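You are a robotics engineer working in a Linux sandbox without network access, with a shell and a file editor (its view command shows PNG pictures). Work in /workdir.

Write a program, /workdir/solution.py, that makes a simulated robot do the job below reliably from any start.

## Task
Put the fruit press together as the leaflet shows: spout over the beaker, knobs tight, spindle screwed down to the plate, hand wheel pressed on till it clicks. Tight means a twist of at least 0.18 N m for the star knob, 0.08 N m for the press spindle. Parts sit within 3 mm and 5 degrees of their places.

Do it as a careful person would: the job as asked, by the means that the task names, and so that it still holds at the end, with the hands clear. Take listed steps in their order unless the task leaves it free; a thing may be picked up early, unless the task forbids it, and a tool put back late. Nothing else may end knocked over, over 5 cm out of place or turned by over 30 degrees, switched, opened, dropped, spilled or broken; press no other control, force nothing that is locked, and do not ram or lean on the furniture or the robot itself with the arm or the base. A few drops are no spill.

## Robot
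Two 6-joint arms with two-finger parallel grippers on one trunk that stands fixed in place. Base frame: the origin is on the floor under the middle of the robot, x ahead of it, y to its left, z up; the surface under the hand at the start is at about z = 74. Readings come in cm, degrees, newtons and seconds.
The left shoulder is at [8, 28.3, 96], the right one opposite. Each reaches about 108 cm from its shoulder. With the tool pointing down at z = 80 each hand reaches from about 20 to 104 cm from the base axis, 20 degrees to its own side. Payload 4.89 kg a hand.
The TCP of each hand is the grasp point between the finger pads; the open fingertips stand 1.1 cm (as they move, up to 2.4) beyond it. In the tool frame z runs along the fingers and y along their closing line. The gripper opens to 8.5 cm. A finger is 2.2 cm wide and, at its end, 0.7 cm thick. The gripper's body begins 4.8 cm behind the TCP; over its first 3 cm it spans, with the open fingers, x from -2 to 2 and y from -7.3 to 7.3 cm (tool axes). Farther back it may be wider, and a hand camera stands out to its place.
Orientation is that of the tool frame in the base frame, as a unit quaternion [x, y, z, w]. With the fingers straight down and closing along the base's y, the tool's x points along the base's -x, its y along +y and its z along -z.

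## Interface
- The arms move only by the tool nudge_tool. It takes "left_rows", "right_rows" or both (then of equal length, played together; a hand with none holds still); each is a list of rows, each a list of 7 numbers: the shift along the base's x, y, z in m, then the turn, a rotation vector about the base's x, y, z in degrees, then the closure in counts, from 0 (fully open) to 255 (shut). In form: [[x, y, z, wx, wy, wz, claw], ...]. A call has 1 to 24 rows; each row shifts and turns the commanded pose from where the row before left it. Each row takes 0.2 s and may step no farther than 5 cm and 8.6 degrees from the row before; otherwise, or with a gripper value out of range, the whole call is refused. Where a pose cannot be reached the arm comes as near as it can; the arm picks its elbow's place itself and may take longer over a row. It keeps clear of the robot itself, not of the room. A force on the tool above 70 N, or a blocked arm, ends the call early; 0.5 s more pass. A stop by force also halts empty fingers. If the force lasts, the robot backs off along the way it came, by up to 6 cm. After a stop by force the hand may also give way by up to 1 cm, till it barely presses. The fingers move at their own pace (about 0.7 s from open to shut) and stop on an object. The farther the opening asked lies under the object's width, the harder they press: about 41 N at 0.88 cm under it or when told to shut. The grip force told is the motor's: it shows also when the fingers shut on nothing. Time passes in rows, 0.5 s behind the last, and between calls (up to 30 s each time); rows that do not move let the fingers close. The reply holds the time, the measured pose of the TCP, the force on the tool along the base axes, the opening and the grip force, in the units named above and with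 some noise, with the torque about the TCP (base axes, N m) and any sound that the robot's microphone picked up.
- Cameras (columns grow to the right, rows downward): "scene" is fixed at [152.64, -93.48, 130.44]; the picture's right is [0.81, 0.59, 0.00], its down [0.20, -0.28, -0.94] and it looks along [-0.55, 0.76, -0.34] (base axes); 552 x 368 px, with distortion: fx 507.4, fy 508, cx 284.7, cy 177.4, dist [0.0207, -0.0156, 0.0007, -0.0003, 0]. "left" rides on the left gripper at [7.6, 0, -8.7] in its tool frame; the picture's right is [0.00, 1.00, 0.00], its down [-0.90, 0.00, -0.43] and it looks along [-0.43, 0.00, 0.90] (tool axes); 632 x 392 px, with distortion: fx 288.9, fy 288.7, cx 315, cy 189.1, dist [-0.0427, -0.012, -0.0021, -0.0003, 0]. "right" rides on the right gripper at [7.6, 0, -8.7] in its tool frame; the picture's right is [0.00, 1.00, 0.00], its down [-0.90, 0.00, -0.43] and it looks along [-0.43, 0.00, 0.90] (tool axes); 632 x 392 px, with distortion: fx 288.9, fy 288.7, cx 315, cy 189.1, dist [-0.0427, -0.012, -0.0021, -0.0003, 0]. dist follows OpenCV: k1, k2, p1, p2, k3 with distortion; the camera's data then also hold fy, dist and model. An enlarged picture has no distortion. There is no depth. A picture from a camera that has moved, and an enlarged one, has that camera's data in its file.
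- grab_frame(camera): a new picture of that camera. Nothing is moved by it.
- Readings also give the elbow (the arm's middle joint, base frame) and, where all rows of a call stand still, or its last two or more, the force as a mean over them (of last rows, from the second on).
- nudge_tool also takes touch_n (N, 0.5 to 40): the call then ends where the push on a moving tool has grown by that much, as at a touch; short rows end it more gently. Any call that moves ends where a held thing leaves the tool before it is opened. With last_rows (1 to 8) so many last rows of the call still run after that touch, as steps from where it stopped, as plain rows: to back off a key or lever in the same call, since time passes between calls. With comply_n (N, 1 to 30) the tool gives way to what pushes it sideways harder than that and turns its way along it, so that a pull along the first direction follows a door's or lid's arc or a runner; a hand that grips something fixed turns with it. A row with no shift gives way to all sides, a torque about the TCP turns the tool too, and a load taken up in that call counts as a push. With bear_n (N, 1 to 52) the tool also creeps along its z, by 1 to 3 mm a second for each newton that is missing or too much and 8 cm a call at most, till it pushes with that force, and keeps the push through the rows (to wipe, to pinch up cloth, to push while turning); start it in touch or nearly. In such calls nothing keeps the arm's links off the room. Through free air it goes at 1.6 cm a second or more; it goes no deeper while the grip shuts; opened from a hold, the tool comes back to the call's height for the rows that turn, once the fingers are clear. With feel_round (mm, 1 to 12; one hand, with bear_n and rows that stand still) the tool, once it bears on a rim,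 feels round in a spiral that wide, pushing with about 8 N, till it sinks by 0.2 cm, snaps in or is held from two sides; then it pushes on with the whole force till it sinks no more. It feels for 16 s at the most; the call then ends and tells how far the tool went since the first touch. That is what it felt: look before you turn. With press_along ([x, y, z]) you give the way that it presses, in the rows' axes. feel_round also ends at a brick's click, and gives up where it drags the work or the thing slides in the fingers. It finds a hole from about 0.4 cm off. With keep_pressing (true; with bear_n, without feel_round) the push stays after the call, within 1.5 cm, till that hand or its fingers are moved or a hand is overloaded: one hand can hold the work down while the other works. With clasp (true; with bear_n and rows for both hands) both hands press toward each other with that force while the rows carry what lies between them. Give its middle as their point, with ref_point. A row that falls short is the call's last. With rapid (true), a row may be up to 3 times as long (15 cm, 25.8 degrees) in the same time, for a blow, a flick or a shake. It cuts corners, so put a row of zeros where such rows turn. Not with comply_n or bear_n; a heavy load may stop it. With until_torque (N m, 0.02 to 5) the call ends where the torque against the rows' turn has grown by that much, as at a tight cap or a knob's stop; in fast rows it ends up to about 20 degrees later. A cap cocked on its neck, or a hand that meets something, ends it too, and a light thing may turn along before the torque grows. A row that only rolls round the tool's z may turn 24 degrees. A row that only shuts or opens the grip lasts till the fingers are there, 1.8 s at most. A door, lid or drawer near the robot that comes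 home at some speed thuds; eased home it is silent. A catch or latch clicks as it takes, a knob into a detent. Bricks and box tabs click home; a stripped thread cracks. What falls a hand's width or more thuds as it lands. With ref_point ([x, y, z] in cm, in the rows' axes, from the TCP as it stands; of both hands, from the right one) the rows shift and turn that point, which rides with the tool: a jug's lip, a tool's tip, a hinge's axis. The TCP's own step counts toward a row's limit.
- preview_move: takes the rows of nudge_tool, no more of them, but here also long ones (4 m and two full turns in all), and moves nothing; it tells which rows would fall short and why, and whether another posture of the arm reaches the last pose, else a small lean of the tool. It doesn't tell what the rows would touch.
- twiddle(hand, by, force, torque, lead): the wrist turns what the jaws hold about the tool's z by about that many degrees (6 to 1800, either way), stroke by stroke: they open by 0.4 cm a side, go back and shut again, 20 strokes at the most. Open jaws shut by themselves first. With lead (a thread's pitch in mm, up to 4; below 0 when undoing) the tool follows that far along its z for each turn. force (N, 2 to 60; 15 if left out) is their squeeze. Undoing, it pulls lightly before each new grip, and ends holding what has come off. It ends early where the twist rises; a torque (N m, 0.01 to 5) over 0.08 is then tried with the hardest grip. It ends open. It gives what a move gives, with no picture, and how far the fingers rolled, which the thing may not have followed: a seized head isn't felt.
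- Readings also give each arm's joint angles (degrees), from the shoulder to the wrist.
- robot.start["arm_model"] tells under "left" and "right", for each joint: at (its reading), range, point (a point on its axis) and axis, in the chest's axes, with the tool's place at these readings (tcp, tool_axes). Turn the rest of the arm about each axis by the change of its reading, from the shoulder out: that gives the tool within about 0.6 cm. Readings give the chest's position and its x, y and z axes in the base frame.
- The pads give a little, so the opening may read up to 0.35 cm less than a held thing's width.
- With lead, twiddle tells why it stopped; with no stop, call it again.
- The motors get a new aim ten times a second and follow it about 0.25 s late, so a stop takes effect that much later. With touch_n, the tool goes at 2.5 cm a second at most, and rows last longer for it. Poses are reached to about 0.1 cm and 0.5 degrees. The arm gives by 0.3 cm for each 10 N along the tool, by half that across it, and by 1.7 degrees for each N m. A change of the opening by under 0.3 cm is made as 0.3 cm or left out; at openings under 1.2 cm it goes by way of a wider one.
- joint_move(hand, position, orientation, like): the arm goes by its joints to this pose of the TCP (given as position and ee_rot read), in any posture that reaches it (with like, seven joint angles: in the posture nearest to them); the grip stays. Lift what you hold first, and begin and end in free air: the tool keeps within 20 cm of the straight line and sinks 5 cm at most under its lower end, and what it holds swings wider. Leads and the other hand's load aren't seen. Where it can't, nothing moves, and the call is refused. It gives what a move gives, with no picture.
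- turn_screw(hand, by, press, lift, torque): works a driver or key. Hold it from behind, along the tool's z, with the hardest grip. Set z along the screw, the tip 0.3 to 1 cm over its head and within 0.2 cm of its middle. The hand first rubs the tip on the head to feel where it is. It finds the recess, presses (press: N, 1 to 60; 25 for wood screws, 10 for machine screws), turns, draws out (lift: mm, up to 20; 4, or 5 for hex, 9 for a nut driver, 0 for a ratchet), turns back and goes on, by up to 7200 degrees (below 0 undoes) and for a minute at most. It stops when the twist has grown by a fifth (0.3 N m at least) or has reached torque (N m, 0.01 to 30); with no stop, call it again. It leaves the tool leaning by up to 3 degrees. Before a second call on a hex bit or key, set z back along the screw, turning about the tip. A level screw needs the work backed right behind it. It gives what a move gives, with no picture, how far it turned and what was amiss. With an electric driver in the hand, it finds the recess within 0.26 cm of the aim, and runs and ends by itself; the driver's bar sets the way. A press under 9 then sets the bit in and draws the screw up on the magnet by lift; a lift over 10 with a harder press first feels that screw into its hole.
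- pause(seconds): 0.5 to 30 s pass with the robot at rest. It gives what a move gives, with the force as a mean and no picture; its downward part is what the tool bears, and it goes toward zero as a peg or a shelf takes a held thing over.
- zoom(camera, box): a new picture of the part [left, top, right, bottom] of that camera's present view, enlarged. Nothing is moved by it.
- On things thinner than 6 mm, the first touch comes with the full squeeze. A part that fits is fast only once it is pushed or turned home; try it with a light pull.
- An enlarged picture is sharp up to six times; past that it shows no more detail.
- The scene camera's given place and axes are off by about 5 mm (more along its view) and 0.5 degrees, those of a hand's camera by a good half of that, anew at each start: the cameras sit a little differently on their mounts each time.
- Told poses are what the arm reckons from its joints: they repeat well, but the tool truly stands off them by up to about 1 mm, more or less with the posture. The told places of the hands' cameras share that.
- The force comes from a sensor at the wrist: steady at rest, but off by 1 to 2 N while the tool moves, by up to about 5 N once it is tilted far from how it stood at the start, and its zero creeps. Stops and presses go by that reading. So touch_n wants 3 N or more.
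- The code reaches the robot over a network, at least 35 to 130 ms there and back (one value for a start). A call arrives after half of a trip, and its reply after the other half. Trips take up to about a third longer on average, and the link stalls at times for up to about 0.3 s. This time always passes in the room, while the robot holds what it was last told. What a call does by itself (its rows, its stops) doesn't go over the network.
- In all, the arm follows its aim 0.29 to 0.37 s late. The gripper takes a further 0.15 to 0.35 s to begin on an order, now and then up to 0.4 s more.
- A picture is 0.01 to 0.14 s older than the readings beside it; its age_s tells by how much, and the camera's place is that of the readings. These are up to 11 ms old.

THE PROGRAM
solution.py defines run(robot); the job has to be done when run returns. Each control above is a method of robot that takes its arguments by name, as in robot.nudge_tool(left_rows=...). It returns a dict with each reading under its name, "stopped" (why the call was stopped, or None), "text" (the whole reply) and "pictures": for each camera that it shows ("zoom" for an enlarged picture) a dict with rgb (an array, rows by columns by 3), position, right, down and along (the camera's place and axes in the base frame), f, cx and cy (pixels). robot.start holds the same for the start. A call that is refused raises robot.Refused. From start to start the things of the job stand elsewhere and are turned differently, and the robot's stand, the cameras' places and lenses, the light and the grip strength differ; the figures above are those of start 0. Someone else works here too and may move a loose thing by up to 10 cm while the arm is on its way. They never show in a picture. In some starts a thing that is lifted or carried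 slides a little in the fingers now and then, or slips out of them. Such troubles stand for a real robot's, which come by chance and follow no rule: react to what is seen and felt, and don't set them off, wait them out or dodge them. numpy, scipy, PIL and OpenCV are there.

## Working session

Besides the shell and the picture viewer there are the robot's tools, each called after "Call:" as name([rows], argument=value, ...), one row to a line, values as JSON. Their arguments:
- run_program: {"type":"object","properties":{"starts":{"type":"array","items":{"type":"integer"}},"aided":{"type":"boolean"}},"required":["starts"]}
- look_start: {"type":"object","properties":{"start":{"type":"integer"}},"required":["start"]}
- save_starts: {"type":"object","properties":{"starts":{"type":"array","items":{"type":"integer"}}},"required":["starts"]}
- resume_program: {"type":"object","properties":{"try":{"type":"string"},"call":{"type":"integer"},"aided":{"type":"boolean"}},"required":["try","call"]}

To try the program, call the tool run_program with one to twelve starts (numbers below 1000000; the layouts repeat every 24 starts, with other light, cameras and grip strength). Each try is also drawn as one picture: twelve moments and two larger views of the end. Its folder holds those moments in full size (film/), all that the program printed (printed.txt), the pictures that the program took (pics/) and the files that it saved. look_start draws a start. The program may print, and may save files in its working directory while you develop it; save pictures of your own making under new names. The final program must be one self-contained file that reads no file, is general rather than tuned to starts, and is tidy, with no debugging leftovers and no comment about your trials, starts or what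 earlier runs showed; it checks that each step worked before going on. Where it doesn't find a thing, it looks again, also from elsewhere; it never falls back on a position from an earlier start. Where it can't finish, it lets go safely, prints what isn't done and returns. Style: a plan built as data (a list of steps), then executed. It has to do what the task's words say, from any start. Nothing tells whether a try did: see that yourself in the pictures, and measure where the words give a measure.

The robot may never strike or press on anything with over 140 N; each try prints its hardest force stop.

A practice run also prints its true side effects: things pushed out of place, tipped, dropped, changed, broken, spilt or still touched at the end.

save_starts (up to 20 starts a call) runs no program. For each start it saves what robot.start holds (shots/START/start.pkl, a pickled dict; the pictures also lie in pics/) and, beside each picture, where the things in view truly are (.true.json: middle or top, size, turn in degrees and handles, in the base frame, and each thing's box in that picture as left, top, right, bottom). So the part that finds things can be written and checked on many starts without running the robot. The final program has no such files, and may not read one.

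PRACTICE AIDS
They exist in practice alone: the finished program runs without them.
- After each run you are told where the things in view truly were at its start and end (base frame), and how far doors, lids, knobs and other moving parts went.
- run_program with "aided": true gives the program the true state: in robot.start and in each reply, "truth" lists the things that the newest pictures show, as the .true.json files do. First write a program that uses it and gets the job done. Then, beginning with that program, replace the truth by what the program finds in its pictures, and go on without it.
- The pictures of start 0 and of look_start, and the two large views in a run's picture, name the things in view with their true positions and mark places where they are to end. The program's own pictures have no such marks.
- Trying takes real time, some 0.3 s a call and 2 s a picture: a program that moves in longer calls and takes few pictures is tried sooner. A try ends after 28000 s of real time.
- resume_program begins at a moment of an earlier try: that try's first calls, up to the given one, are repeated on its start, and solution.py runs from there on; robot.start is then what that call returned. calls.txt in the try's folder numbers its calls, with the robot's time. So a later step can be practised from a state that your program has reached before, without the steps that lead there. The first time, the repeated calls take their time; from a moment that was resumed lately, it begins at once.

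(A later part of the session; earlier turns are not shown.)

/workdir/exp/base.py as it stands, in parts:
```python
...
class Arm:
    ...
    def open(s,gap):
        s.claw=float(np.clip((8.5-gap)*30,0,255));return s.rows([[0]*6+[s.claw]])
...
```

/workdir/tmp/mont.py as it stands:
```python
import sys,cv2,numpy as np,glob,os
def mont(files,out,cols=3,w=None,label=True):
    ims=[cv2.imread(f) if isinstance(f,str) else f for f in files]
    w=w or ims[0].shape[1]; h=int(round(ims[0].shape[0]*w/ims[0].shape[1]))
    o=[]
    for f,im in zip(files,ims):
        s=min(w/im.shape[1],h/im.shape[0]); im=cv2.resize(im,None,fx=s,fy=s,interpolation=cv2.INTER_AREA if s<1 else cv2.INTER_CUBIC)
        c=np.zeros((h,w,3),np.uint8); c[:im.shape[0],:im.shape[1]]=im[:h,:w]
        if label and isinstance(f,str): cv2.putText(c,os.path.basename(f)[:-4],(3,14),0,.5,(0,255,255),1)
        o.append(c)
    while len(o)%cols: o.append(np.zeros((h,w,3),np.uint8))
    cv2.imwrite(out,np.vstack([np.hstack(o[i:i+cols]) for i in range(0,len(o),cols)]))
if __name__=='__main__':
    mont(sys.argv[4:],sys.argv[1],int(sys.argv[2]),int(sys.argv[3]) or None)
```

```bash
cd /workdir; cut -c1-260 runs/006*/log.txt; python3 tmp/mont.py tmp/m.png 3 632 runs/006*/s0*.png runs/006*/s1[01]*.png;  python3 tmp/mont.py tmp/m2.png 3 632 runs/006*/s1[2-9]*.png runs/006*/s2*.png
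```

```text
a t 1.7 [ 74.98  29.99 105.99] gap 8.53 grip 0.1 F [-0.1  0.4  0.5] M [-0.08  0.    0.  ] q7 -1.1 None []
0.02 t 2.5 [ 74.97  29.99 105.96] gap 8.53 grip 0.1 F [-0.3  0.4  0.3] M [-0.09 -0.03  0.  ] q7 -1.2 None []
0.02 t 3.4 [ 75.04  30.02 105.99] gap 8.53 grip 0.1 F [-0.1  0.1  0. ] M [-0.04 -0.01  0.  ] q7 -1.2 None []
0.02 t 4.2 [ 75.04  30.02 105.98] gap 8.53 grip 0.0 F [-0.1  0.  -0.1] M [-0.02 -0.01  0.01] q7 -1.2 None []
0.05 t 5.1 [ 75.07  30.16 106.09] gap 8.53 grip 0.1 F [ 0.1 -0.1  0.1] M [-0.02  0.    0.  ] q7 -1.3 None []
0.05 t 5.9 [ 75.07  30.15 106.08] gap 8.53 grip 0.1 F [ 0.1 -0.2  0.4] M [ 0.01  0.01 -0.01] q7 -1.3 None []
0.1 t 6.8 [ 75.26  30.28 106.22] gap 8.53 grip 0.2 F [ 0.2 -0.3  0.4] M [ 0.02  0.04 -0.01] q7 -1.4 None []
0.1 t 7.6 [ 75.32  30.34 106.32] gap 8.53 grip 0.1 F [ 0.1  0.  -0.1] M [-0.03  0.03  0.  ] q7 -1.5 None []
0 t 8.5 [ 75.33  30.34 106.32] gap 8.53 grip 0.1 F [ 0.1 -0.1 -0.1] M [-0.01  0.03  0.  ] q7 -1.5 None []
0 t 9.4 [ 75.33  30.34 106.33] gap 8.53 grip 0.0 F [ 0.   0.1 -0.2] M [-0.03  0.    0.  ] q7 -1.5 None []
-0.02 t 10.2 [ 75.33  30.34 106.32] gap 8.53 grip 0.0 F [-0.1  0.1 -0.2] M [-0.04  0.   -0.01] q7 -1.5 None []
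-0.05 t 11.1 [ 75.24  30.28 106.34] gap 8.53 grip 0.1 F [0.2 0.3 0. ] M [-0.06  0.03 -0.01] q7 -1.4 None []
-0.1 t 12.1 [ 75.17  30.22 106.21] gap 8.53 grip 0.0 F [ 0.4 -0.3  0.1] M [0.03 0.06 0.  ] q7 -1.4 None []
-0.1 t 12.9 [ 75.06  30.13 106.1 ] gap 8.53 grip 0.0 F [0.6 0.1 0.5] M [-0.03  0.1   0.  ] q7 -1.3 None []
it t 13.8 [ 75.94  30.94 105.99] gap 8.53 grip 0.0 F [ 0.1 -0.2  0.1] M [-0.01  0.01  0.  ] q7 -2.0 None []
it t 14.7 [ 76.04  31.02 105.94] gap 8.53 grip 0.0 F [0.3 0.1 0. ] M [-0.06  0.03  0.01] q7 -2.0 None []
it t 15.5 [ 76.03  31.01 106.05] gap 8.53 grip 0.0 F [0.2 0.1 0.2] M [-0.04  0.03  0.  ] q7 -2.0 None []
pressing plate t 17.7 [71.33 18.37 91.29] gap 8.53 grip 0.1 F [ 0.1  0.2 -0.5] M [-0.05  0.08  0.02] q7 6.8 None []
pressing plate t 20.6 [64.78 24.84 89.7 ] gap 8.53 grip 0.1 F [-0.1  0.4  0.7] M [-0.03  0.01  0.01] q7 -61.0 None []
hand wheel t 23.6 [71.47 31.68 91.12] gap 8.53 grip 0.1 F [-0.2  0.4 -0.5] M [-0.06  0.03  0.03] q7 -2.0 None []
hand wheel t 26.5 [64.74 38.22 89.56] gap 8.53 grip 0.0 F [-0.7  0.4  0.8] M [-0.04 -0.06  0.03] q7 -75.1 None []
press spindle t 29.4 [79.95 25.97 93.82] gap 8.53 grip 0.2 F [ 0.4  0.6 -0.3] M [-0.09  0.09  0.04] q7 1.5 None []
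press spindle t 32.4 [73.37 32.34 92.26] gap 8.53 grip 0.1 F [-0.8  0.5  0.6] M [-0.04 -0.1   0.02] q7 -67.3 None []
star knob t 34.9 [84.4  21.93 94.33] gap 8.53 grip 0.0 F [0.5 0.5 0.5] M [-0.08  0.07  0.  ] q7 -6.0 None ['left hand out of reach, approached as far as the arm can: row 8 (row 8: joint 3 at its end (1 is at the shoulder); short by 1.2 cm and 4.0 degrees)']
star knob t 37.7 [80.07 26.13 89.06] gap 8.53 grip 0.0 F [-0.4  0.7  0.7] M [-0.08 -0.05  0.  ] q7 -61.5 None []
juice beaker t 40.2 [86.57 35.92 94.07] gap 8.53 grip 0.1 F [ 0.3  0.5 -0.6] M [-0.07  0.06  0.03] q7 -14.6 None ['left hand out of reach, approached as far as the arm can: row 8 (row 8: joint 3 at its end (1 is at the shoulder); short by 1.0 cm and 4.0 degree
juice beaker t 43.0 [81.44 44.15 89.62] gap 8.53 grip 0.2 F [0.  0.5 0.8] M [-0.05  0.02  0.  ] q7 -76.3 None []
cross beam t 45.9 [61.05 33.12 90.94] gap 8.53 grip 0.0 F [ 0.3  0.5 -0.2] M [-0.08  0.09  0.02] q7 -3.3 None []
cross beam t 47.9 [54.53 33.25 90.76] gap 8.53 grip 0.1 F [0.8 0.2 0.5] M [-0.04  0.13  0.02] q7 -5.5 None []
juice pan t 51.9 [ 67.17 -25.29  93.  ] gap 8.53 grip 0.0 F [ 0.  -0.4 -0.1] M [ 0.03 -0.04  0.  ] q7 2.4 None []
juice pan t 55.0 [ 61.24 -33.39  90.99] gap 8.53 grip 0.0 F [0.  0.  1.1] M [-0.04 -0.01 -0.01] q7 -81.4 None []
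press basket t 57.7 [ 84.25 -27.5   97.69] gap 8.53 grip 0.0 F [-0.6  0.5 -0.3] M [-0.08 -0.09  0.06] q7 -11.7 None ['right hand out of reach, approached as far as the arm can: row 9 (row 9: joint 3 at its end (1 is at the shoulder); short by 2.3 cm and 6.0 de
press basket t 60.7 [ 83.4  -34.34  93.13] gap 8.53 grip 0.1 F [0.2 0.2 0.4] M [-0.04  0.03  0.  ] q7 -78.6 None []
fruit press foot t 63.6 [ 77.36  -6.59 100.94] gap 8.53 grip 0.1 F [ 0.6 -0.2 -0.6] M [0.01 0.08 0.  ] q7 -0.5 None ['right hand out of reach, approached as far as the arm can: row 9 (row 9: joint 3 at its end (1 is at the shoulder); short by 1.2 cm and 3.0 de
fruit press foot t 66.5 [70.09 -7.11 97.01] gap 8.53 grip 0.0 F [-0.4  0.5  0.8] M [-0.09 -0.05 -0.02] q7 -55.0 None []
```

View /workdir/tmp/m.png

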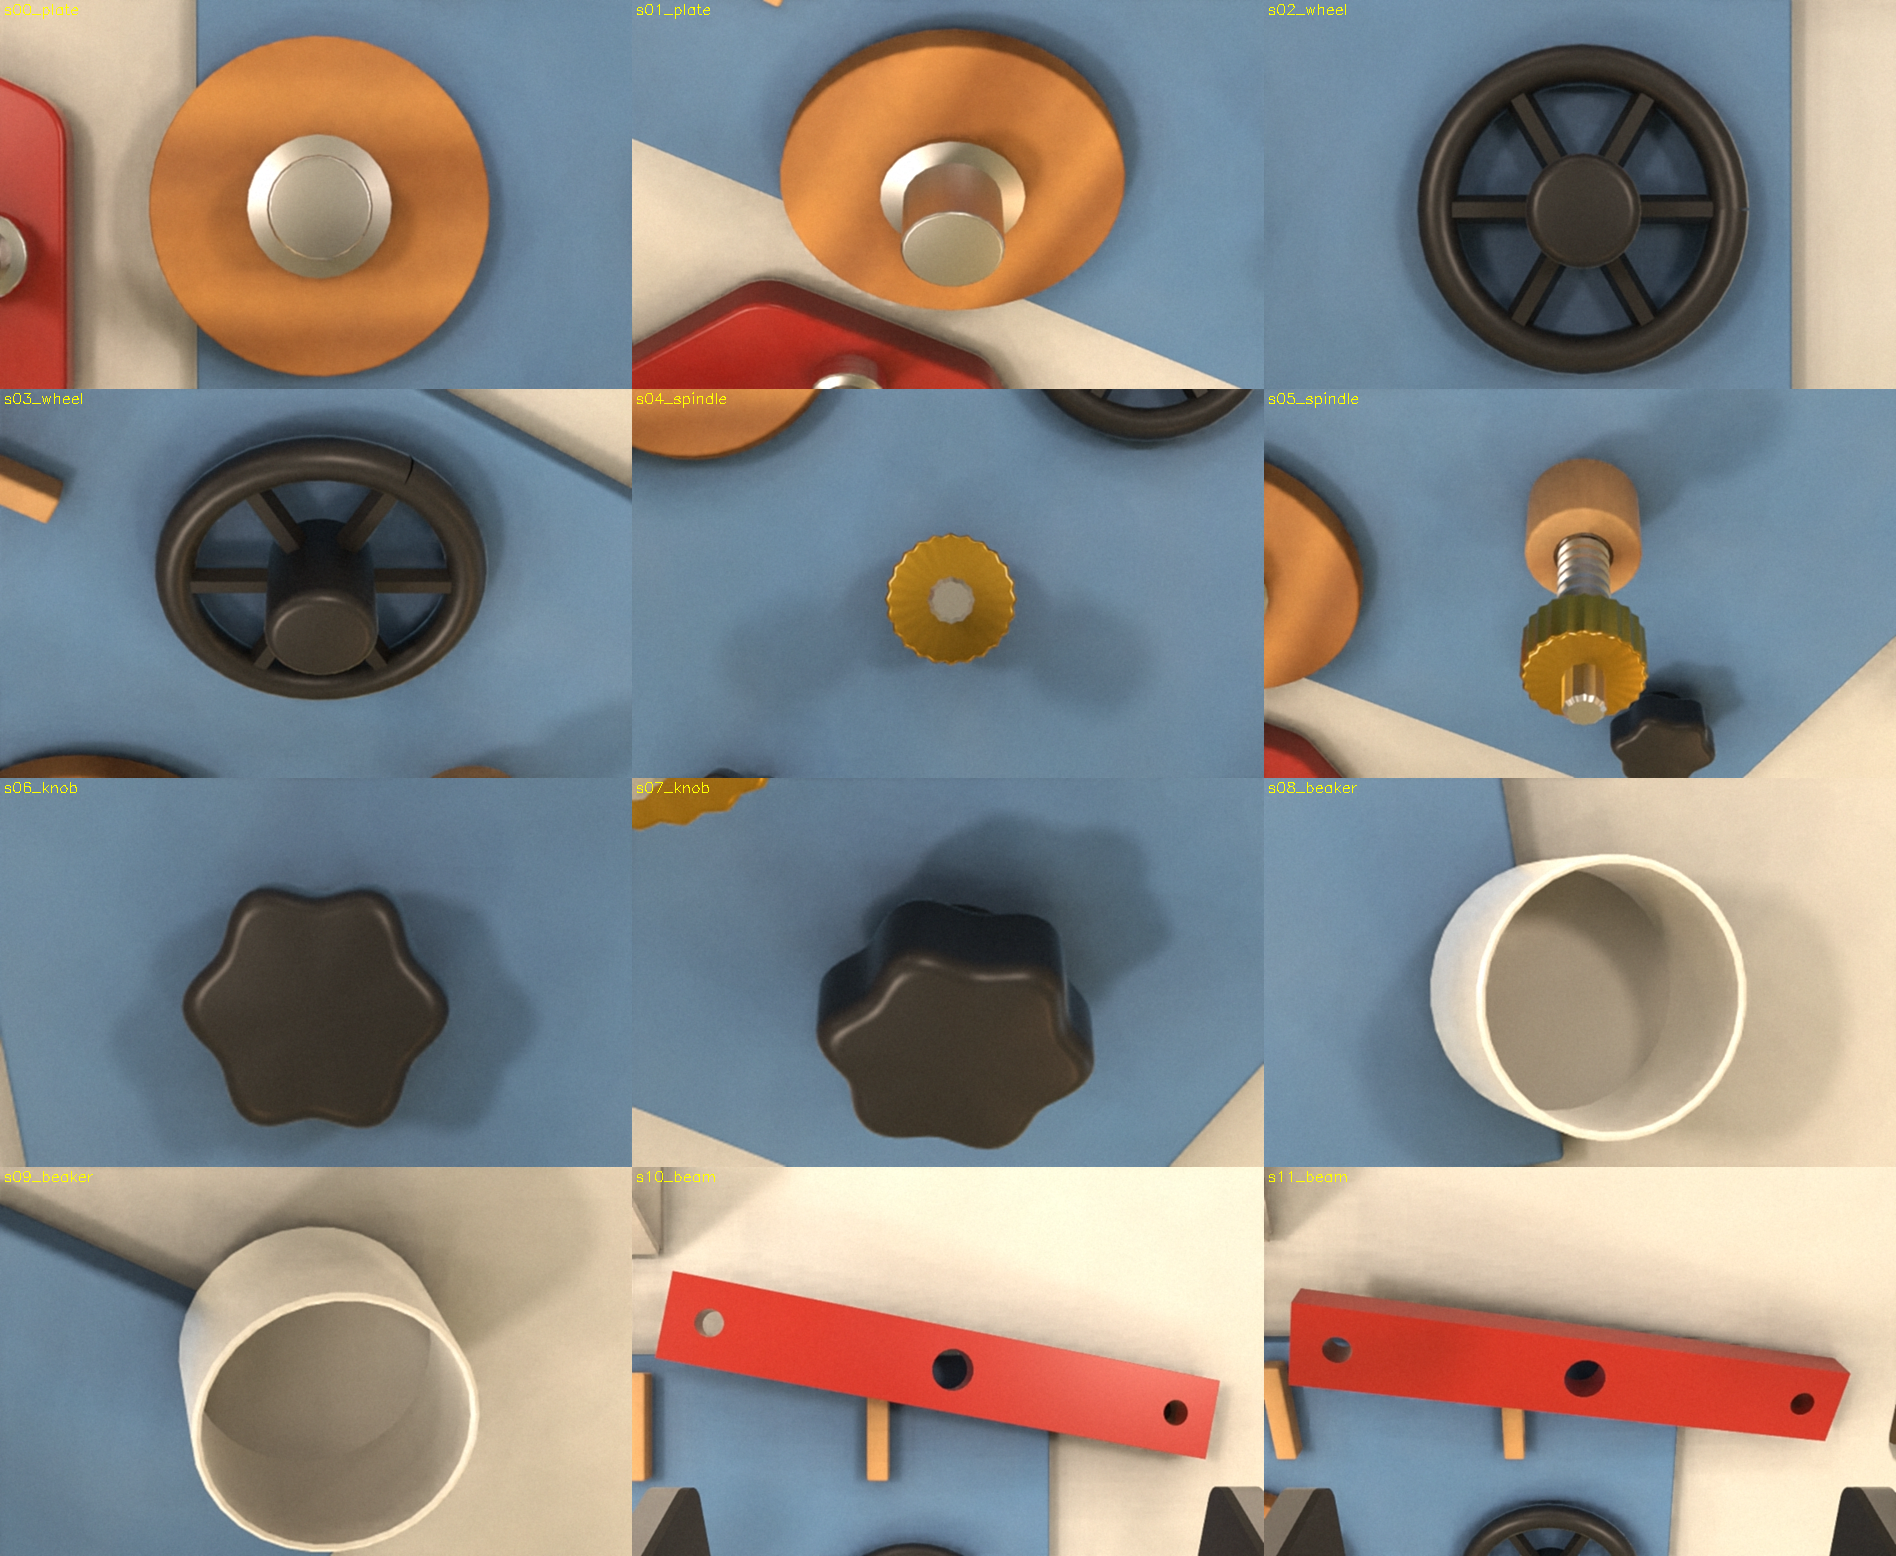

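View /workdir/tmp/m2.png

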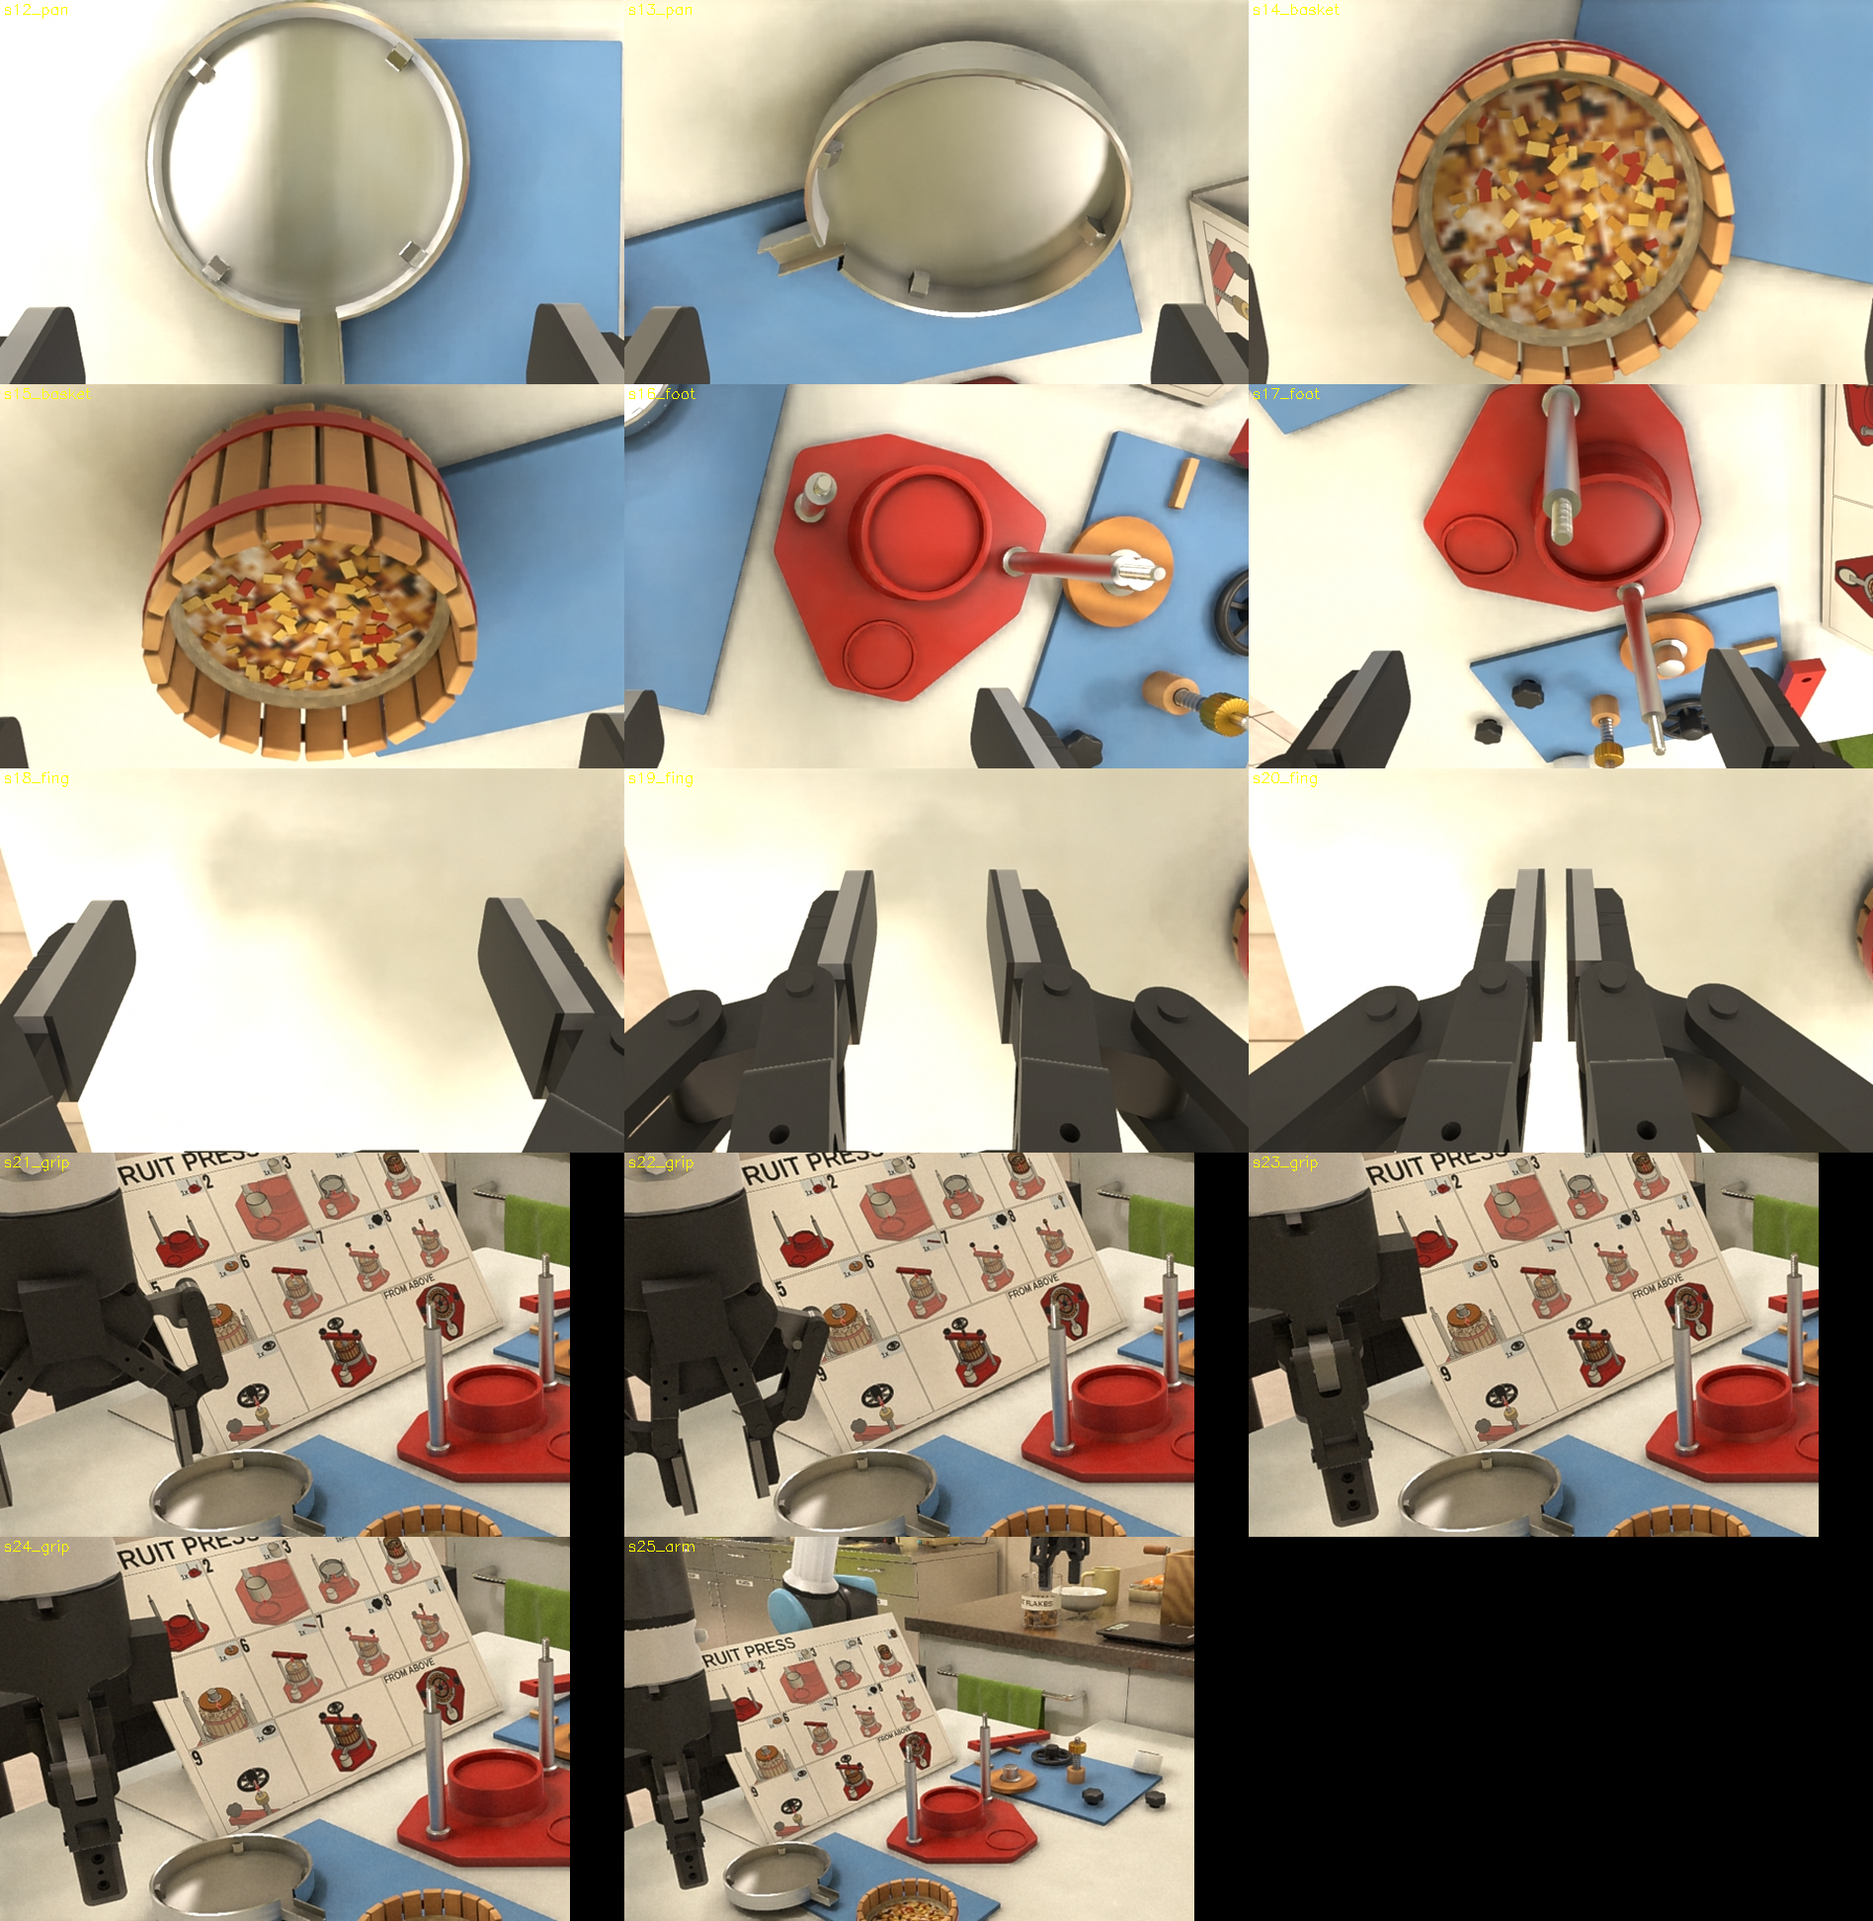

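```bash
cd /workdir; cat > src/00_head.py <<'E'
"""Puts the fruit press together in the leaflet's order.

Lengths are in cm, angles in degrees and forces in N. A pose is a 4 x 4 matrix.
"""
import itertools
from dataclasses import dataclass, field

import cv2
import numpy as np
from scipy import ndimage
from scipy.spatial.transform import Rotation

E
cat > src/10_geometry.py <<'E'
# ---------------------------------------------------------------- geometry

X, Y, Z = np.eye(3)
inv = np.linalg.inv
norm = np.linalg.norm


def unit(v):
    return v / np.maximum(norm(v, axis=-1, keepdims=True), 1e-9)


def shift(x, y, z):
    pose = np.eye(4)
    pose[:3, 3] = x, y, z
    return pose


def turn(axis, degrees=1.0):
    """The pose that turns by the rotation vector axis * degrees."""
    pose = np.eye(4)
    pose[:3, :3] = cv2.Rodrigues(np.radians(degrees) * np.asarray(axis, float))[0]
    return pose


def place_of(pose):
    return pose[:3, 3]


def put_at(pose, point):
    return shift(*(point - place_of(pose))) @ pose


def apply(pose, points):
    return points @ pose[:3, :3].T + pose[:3, 3]


def rotation_of(pose):
    return Rotation.from_matrix(pose[:3, :3]).as_rotvec(degrees=True)


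def yaw_of(pose):
    return np.degrees(np.arctan2(pose[1, 0], pose[0, 0]))


def angle_between(a, b):
    return np.degrees(np.arctan2(norm(np.cross(a, b)), a @ b))


def tilt_of(pose):
    return angle_between(pose[:3, 2], Z)


def wrap(degrees, period=360.0):
    return (degrees + period / 2) % period - period / 2


def difference(start, end):
    """The shift and the rotation vector, in base axes, from one pose to another."""
    return place_of(end) - place_of(start), rotation_of(end @ inv(start))


def slab(start, step, low, high):
    """Where the rays start + t * step enter and leave the range low..high."""
    step = np.where(np.abs(step) < 1e-9, 1e-9, step)
    a, b = (low - start) / step, (high - start) / step
    return np.minimum(a, b), np.maximum(a, b)


class Tube:
    """An upright cylinder, hollow if it has a bore."""

    def __init__(self, radius, low, high, bore=0.0, at=(0.0, 0.0)):
        self.radius, self.low, self.high, self.bore = radius, low, high, bore
        self.at = np.array(at)

    def distance(self, points):
        r = np.hypot(points[:, 0] - self.at[0], points[:, 1] - self.at[1])
        side = np.maximum(r - self.radius, self.bore - r) if self.bore else r - self.radius
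        end = np.maximum(points[:, 2] - self.high, self.low - points[:, 2])
        return np.where((side > 0) & (end > 0), np.hypot(side, end), np.maximum(side, end))

    def blocks(self, points, rays):
        near, far = slab(points[:, 2], rays[:, 2], self.low, self.high)
        p, d = points[:, :2] - self.at, rays[:, :2]
        a, b = (d * d).sum(1) + 1e-12, (p * d).sum(1)
        root = np.sqrt(np.maximum(b * b - a * ((p * p).sum(1) - self.radius ** 2), 0))
        near = np.maximum(np.maximum(near, 0), (-b - root) / a)
        far = np.minimum(np.minimum(far, 1), (-b + root) / a)
        widest = np.maximum(norm(p + near[:, None] * d, axis=1), norm(p + far[:, None] * d, axis=1))
        return (near < far) & (widest >= self.bore)


class Box:
    """A box along the axes, given by its range on each of them."""

    def __init__(self, x, y, z):
        self.low, self.high = np.sort(np.array([x, y, z], float)).T

    def distance(self, points):
        outside = np.maximum(points - self.high, self.low - points)
        return norm(np.maximum(outside, 0), axis=1) + np.minimum(outside.max(1), 0)

    def blocks(self, points, rays):
        near, far = slab(points, rays, self.low, self.high)
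        return np.maximum(near.max(1), 0) < np.minimum(far.min(1), 1)


def circle(radius, at=(0.0, 0.0), lobes=0, depth=0.0, hole=False):
    """Points and outward normals of a circle, which may be scalloped into lobes."""
    count = 12 * int(np.clip(np.ceil(radius * 1.5), 2, 8)) + 6 * lobes
    angle = (np.arange(count) + 0.5) * 2 * np.pi / count
    r = radius - depth * (1 - np.cos(lobes * angle)) / 2
    slope = depth * lobes * np.sin(lobes * angle) / 2
    out = np.stack([np.cos(angle), np.sin(angle)], 1)
    normals = unit(r[:, None] * out + slope[:, None] * out[:, ::-1] * [-1, 1])
    return at + r[:, None] * out, -normals if hole else normals


def polygon(corners, step=0.5, spare=0.2):
    """Points and outward normals of an anticlockwise polygon, sparing its corners."""
    corners = np.array(corners, float)
    points, normals = [], []
    for a, b in zip(corners, np.roll(corners, -1, 0)):
        length, way = norm(b - a), unit(b - a)
        for s in np.linspace(spare, length - spare, max(4, int(length / step))):
            points.append(a + s * way)
            normals.append([way[1], -way[0]])
    return np.array(points), np.array(normals)


def rectangle(x, y, **spacing):
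    return polygon([(x[0], y[0]), (x[1], y[0]), (x[1], y[1]), (x[0], y[1])], **spacing)


class Wall:
    """An outline drawn up from low to high, whose edges are sought in pictures.

    With a colour only its silhouette counts, as the place where that colour ends.
    """

    def __init__(self, outline, low, high, colour=None, fillet=0.0, use="top bottom sides"):
        points, normals = outline
        self.normals = np.c_[normals, np.zeros(len(normals))]
        self.points = np.c_[points, np.zeros(len(points))]
        self.low, self.high, self.colour, self.fillet, self.use = low, high, colour, fillet, use

    def edges(self, eye):
        """Yields edge points as seen from eye, and the outward directions across them."""
        for name, height, up in ("top", self.high, Z), ("bottom", self.low, -Z):
            if name in self.use:
                core = self.points + height * Z - self.fillet * (self.normals + up)
                sight = unit(eye - core)
                across = unit(np.cross(np.cross(self.normals, Z), sight))
                across *= np.sign((across * (self.normals + up)).sum(1) + 1e-9)[:, None]
                side, end = (sight * self.normals).sum(1) > 0, sight @ up > 0
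                shown = side ^ end if self.colour else side | end
                yield (core + self.fillet * across)[shown], across[shown]
        if "sides" in self.use:
            facing = ((eye - self.points) * self.normals).sum(1)
            count = int(np.clip((self.high - self.low) / 0.2, 4, 16))
            heights = np.linspace(self.low + self.fillet, self.high - self.fillet, count + 2)[1:-1]
            for i in np.flatnonzero(facing * np.roll(facing, 1) < 0):
                share = facing[i] / (facing[i] - facing[i - 1])
                point = self.points[i] + share * (self.points[i - 1] - self.points[i])
                across = unit(np.cross(Z, eye - point))
                across *= np.sign(across @ (self.normals[i] + self.normals[i - 1]))
                yield point + heights[:, None] * Z, np.tile(across, (count, 1))


E
cat > tmp/meas0.py <<'E'
import pickle,numpy as np
np.set_printoptions(precision=2,suppress=True,linewidth=200)
S=pickle.load(open('runs/006_start23/shots.pkl','rb'))
def ray(i,u,v):
    p=S[i]['pic'];d=p['right']*(u-p['cx'])/p['f']+p['down']*(v-p['cy'])/p['f']+p['along'];return p['position'],d/np.linalg.norm(d)
def onz(i,u,v,z):
    o,d=ray(i,u,v);return o+d*(z-o[2])/d[2]
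def tri(*a):
    A=0;b=0
    for i,u,v in a:
        o,d=ray(i,u,v);M=np.eye(3)-np.outer(d,d);A=A+M;b=b+M@o
    return np.linalg.solve(A,b)
f=lambda u,v:(16,u-632,v-389); g=lambda u,v:(17,u-1264,v-389)
print('ring',tri(f(890,664),g(1498,551)))
print('ped',tri(f(937,537),g(1624,537)))
print('stud',tri(f(832,490),g(1581,544)),tri(f(1173,580),g(1680,760)))
for uv in [(808,453),(900,438),(998,464),(1060,524),(1032,620),(922,711),(840,693),(782,558)]:
    print(onz(*f(*uv),75.2))
print(onz(*f(854,664),75.4),onz(*f(858,664),75.4),onz(*f(873,537),79.2),onz(*f(881,537),79.2))
print('pan',[onz(12,*uv,77.5) for uv in [(148,163),(475,163),(303,327),(345,327),(203,72),(404,57),(410,252)]])
E
python3 tmp/meas0.py
```

```text
ring [79.82  0.87 75.77]
ped [69.81  0.64 79.27]
stud [70.   -7.51 90.63] [69.85  9.1  90.44]
[66.04 -9.38 75.2 ]
[63.17 -3.03 75.2 ]
[62.96  4.79 75.2 ]
[65.96 11.02 75.2 ]
[73.78 11.24 75.2 ]
[83.22  4.6  75.2 ]
[83.3  -2.36 75.2 ]
[74.01 -9.4  75.2 ]
[80.68 -1.92 75.4 ] [80.6  -1.61 75.4 ] [70.94 -3.65 79.2 ] [70.8  -3.12 79.2 ]
pan [array([ 62.83, -31.78,  77.5 ]), array([ 62.84, -18.92,  77.5 ]), array([ 69.29, -25.69,  77.5 ]), array([ 69.29, -24.03,  77.5 ]), array([ 59.25, -29.61,  77.5 ]), array([ 58.67, -21.71,  77.5 ]), array([ 66.34, -21.47,  77.5 ])]
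```

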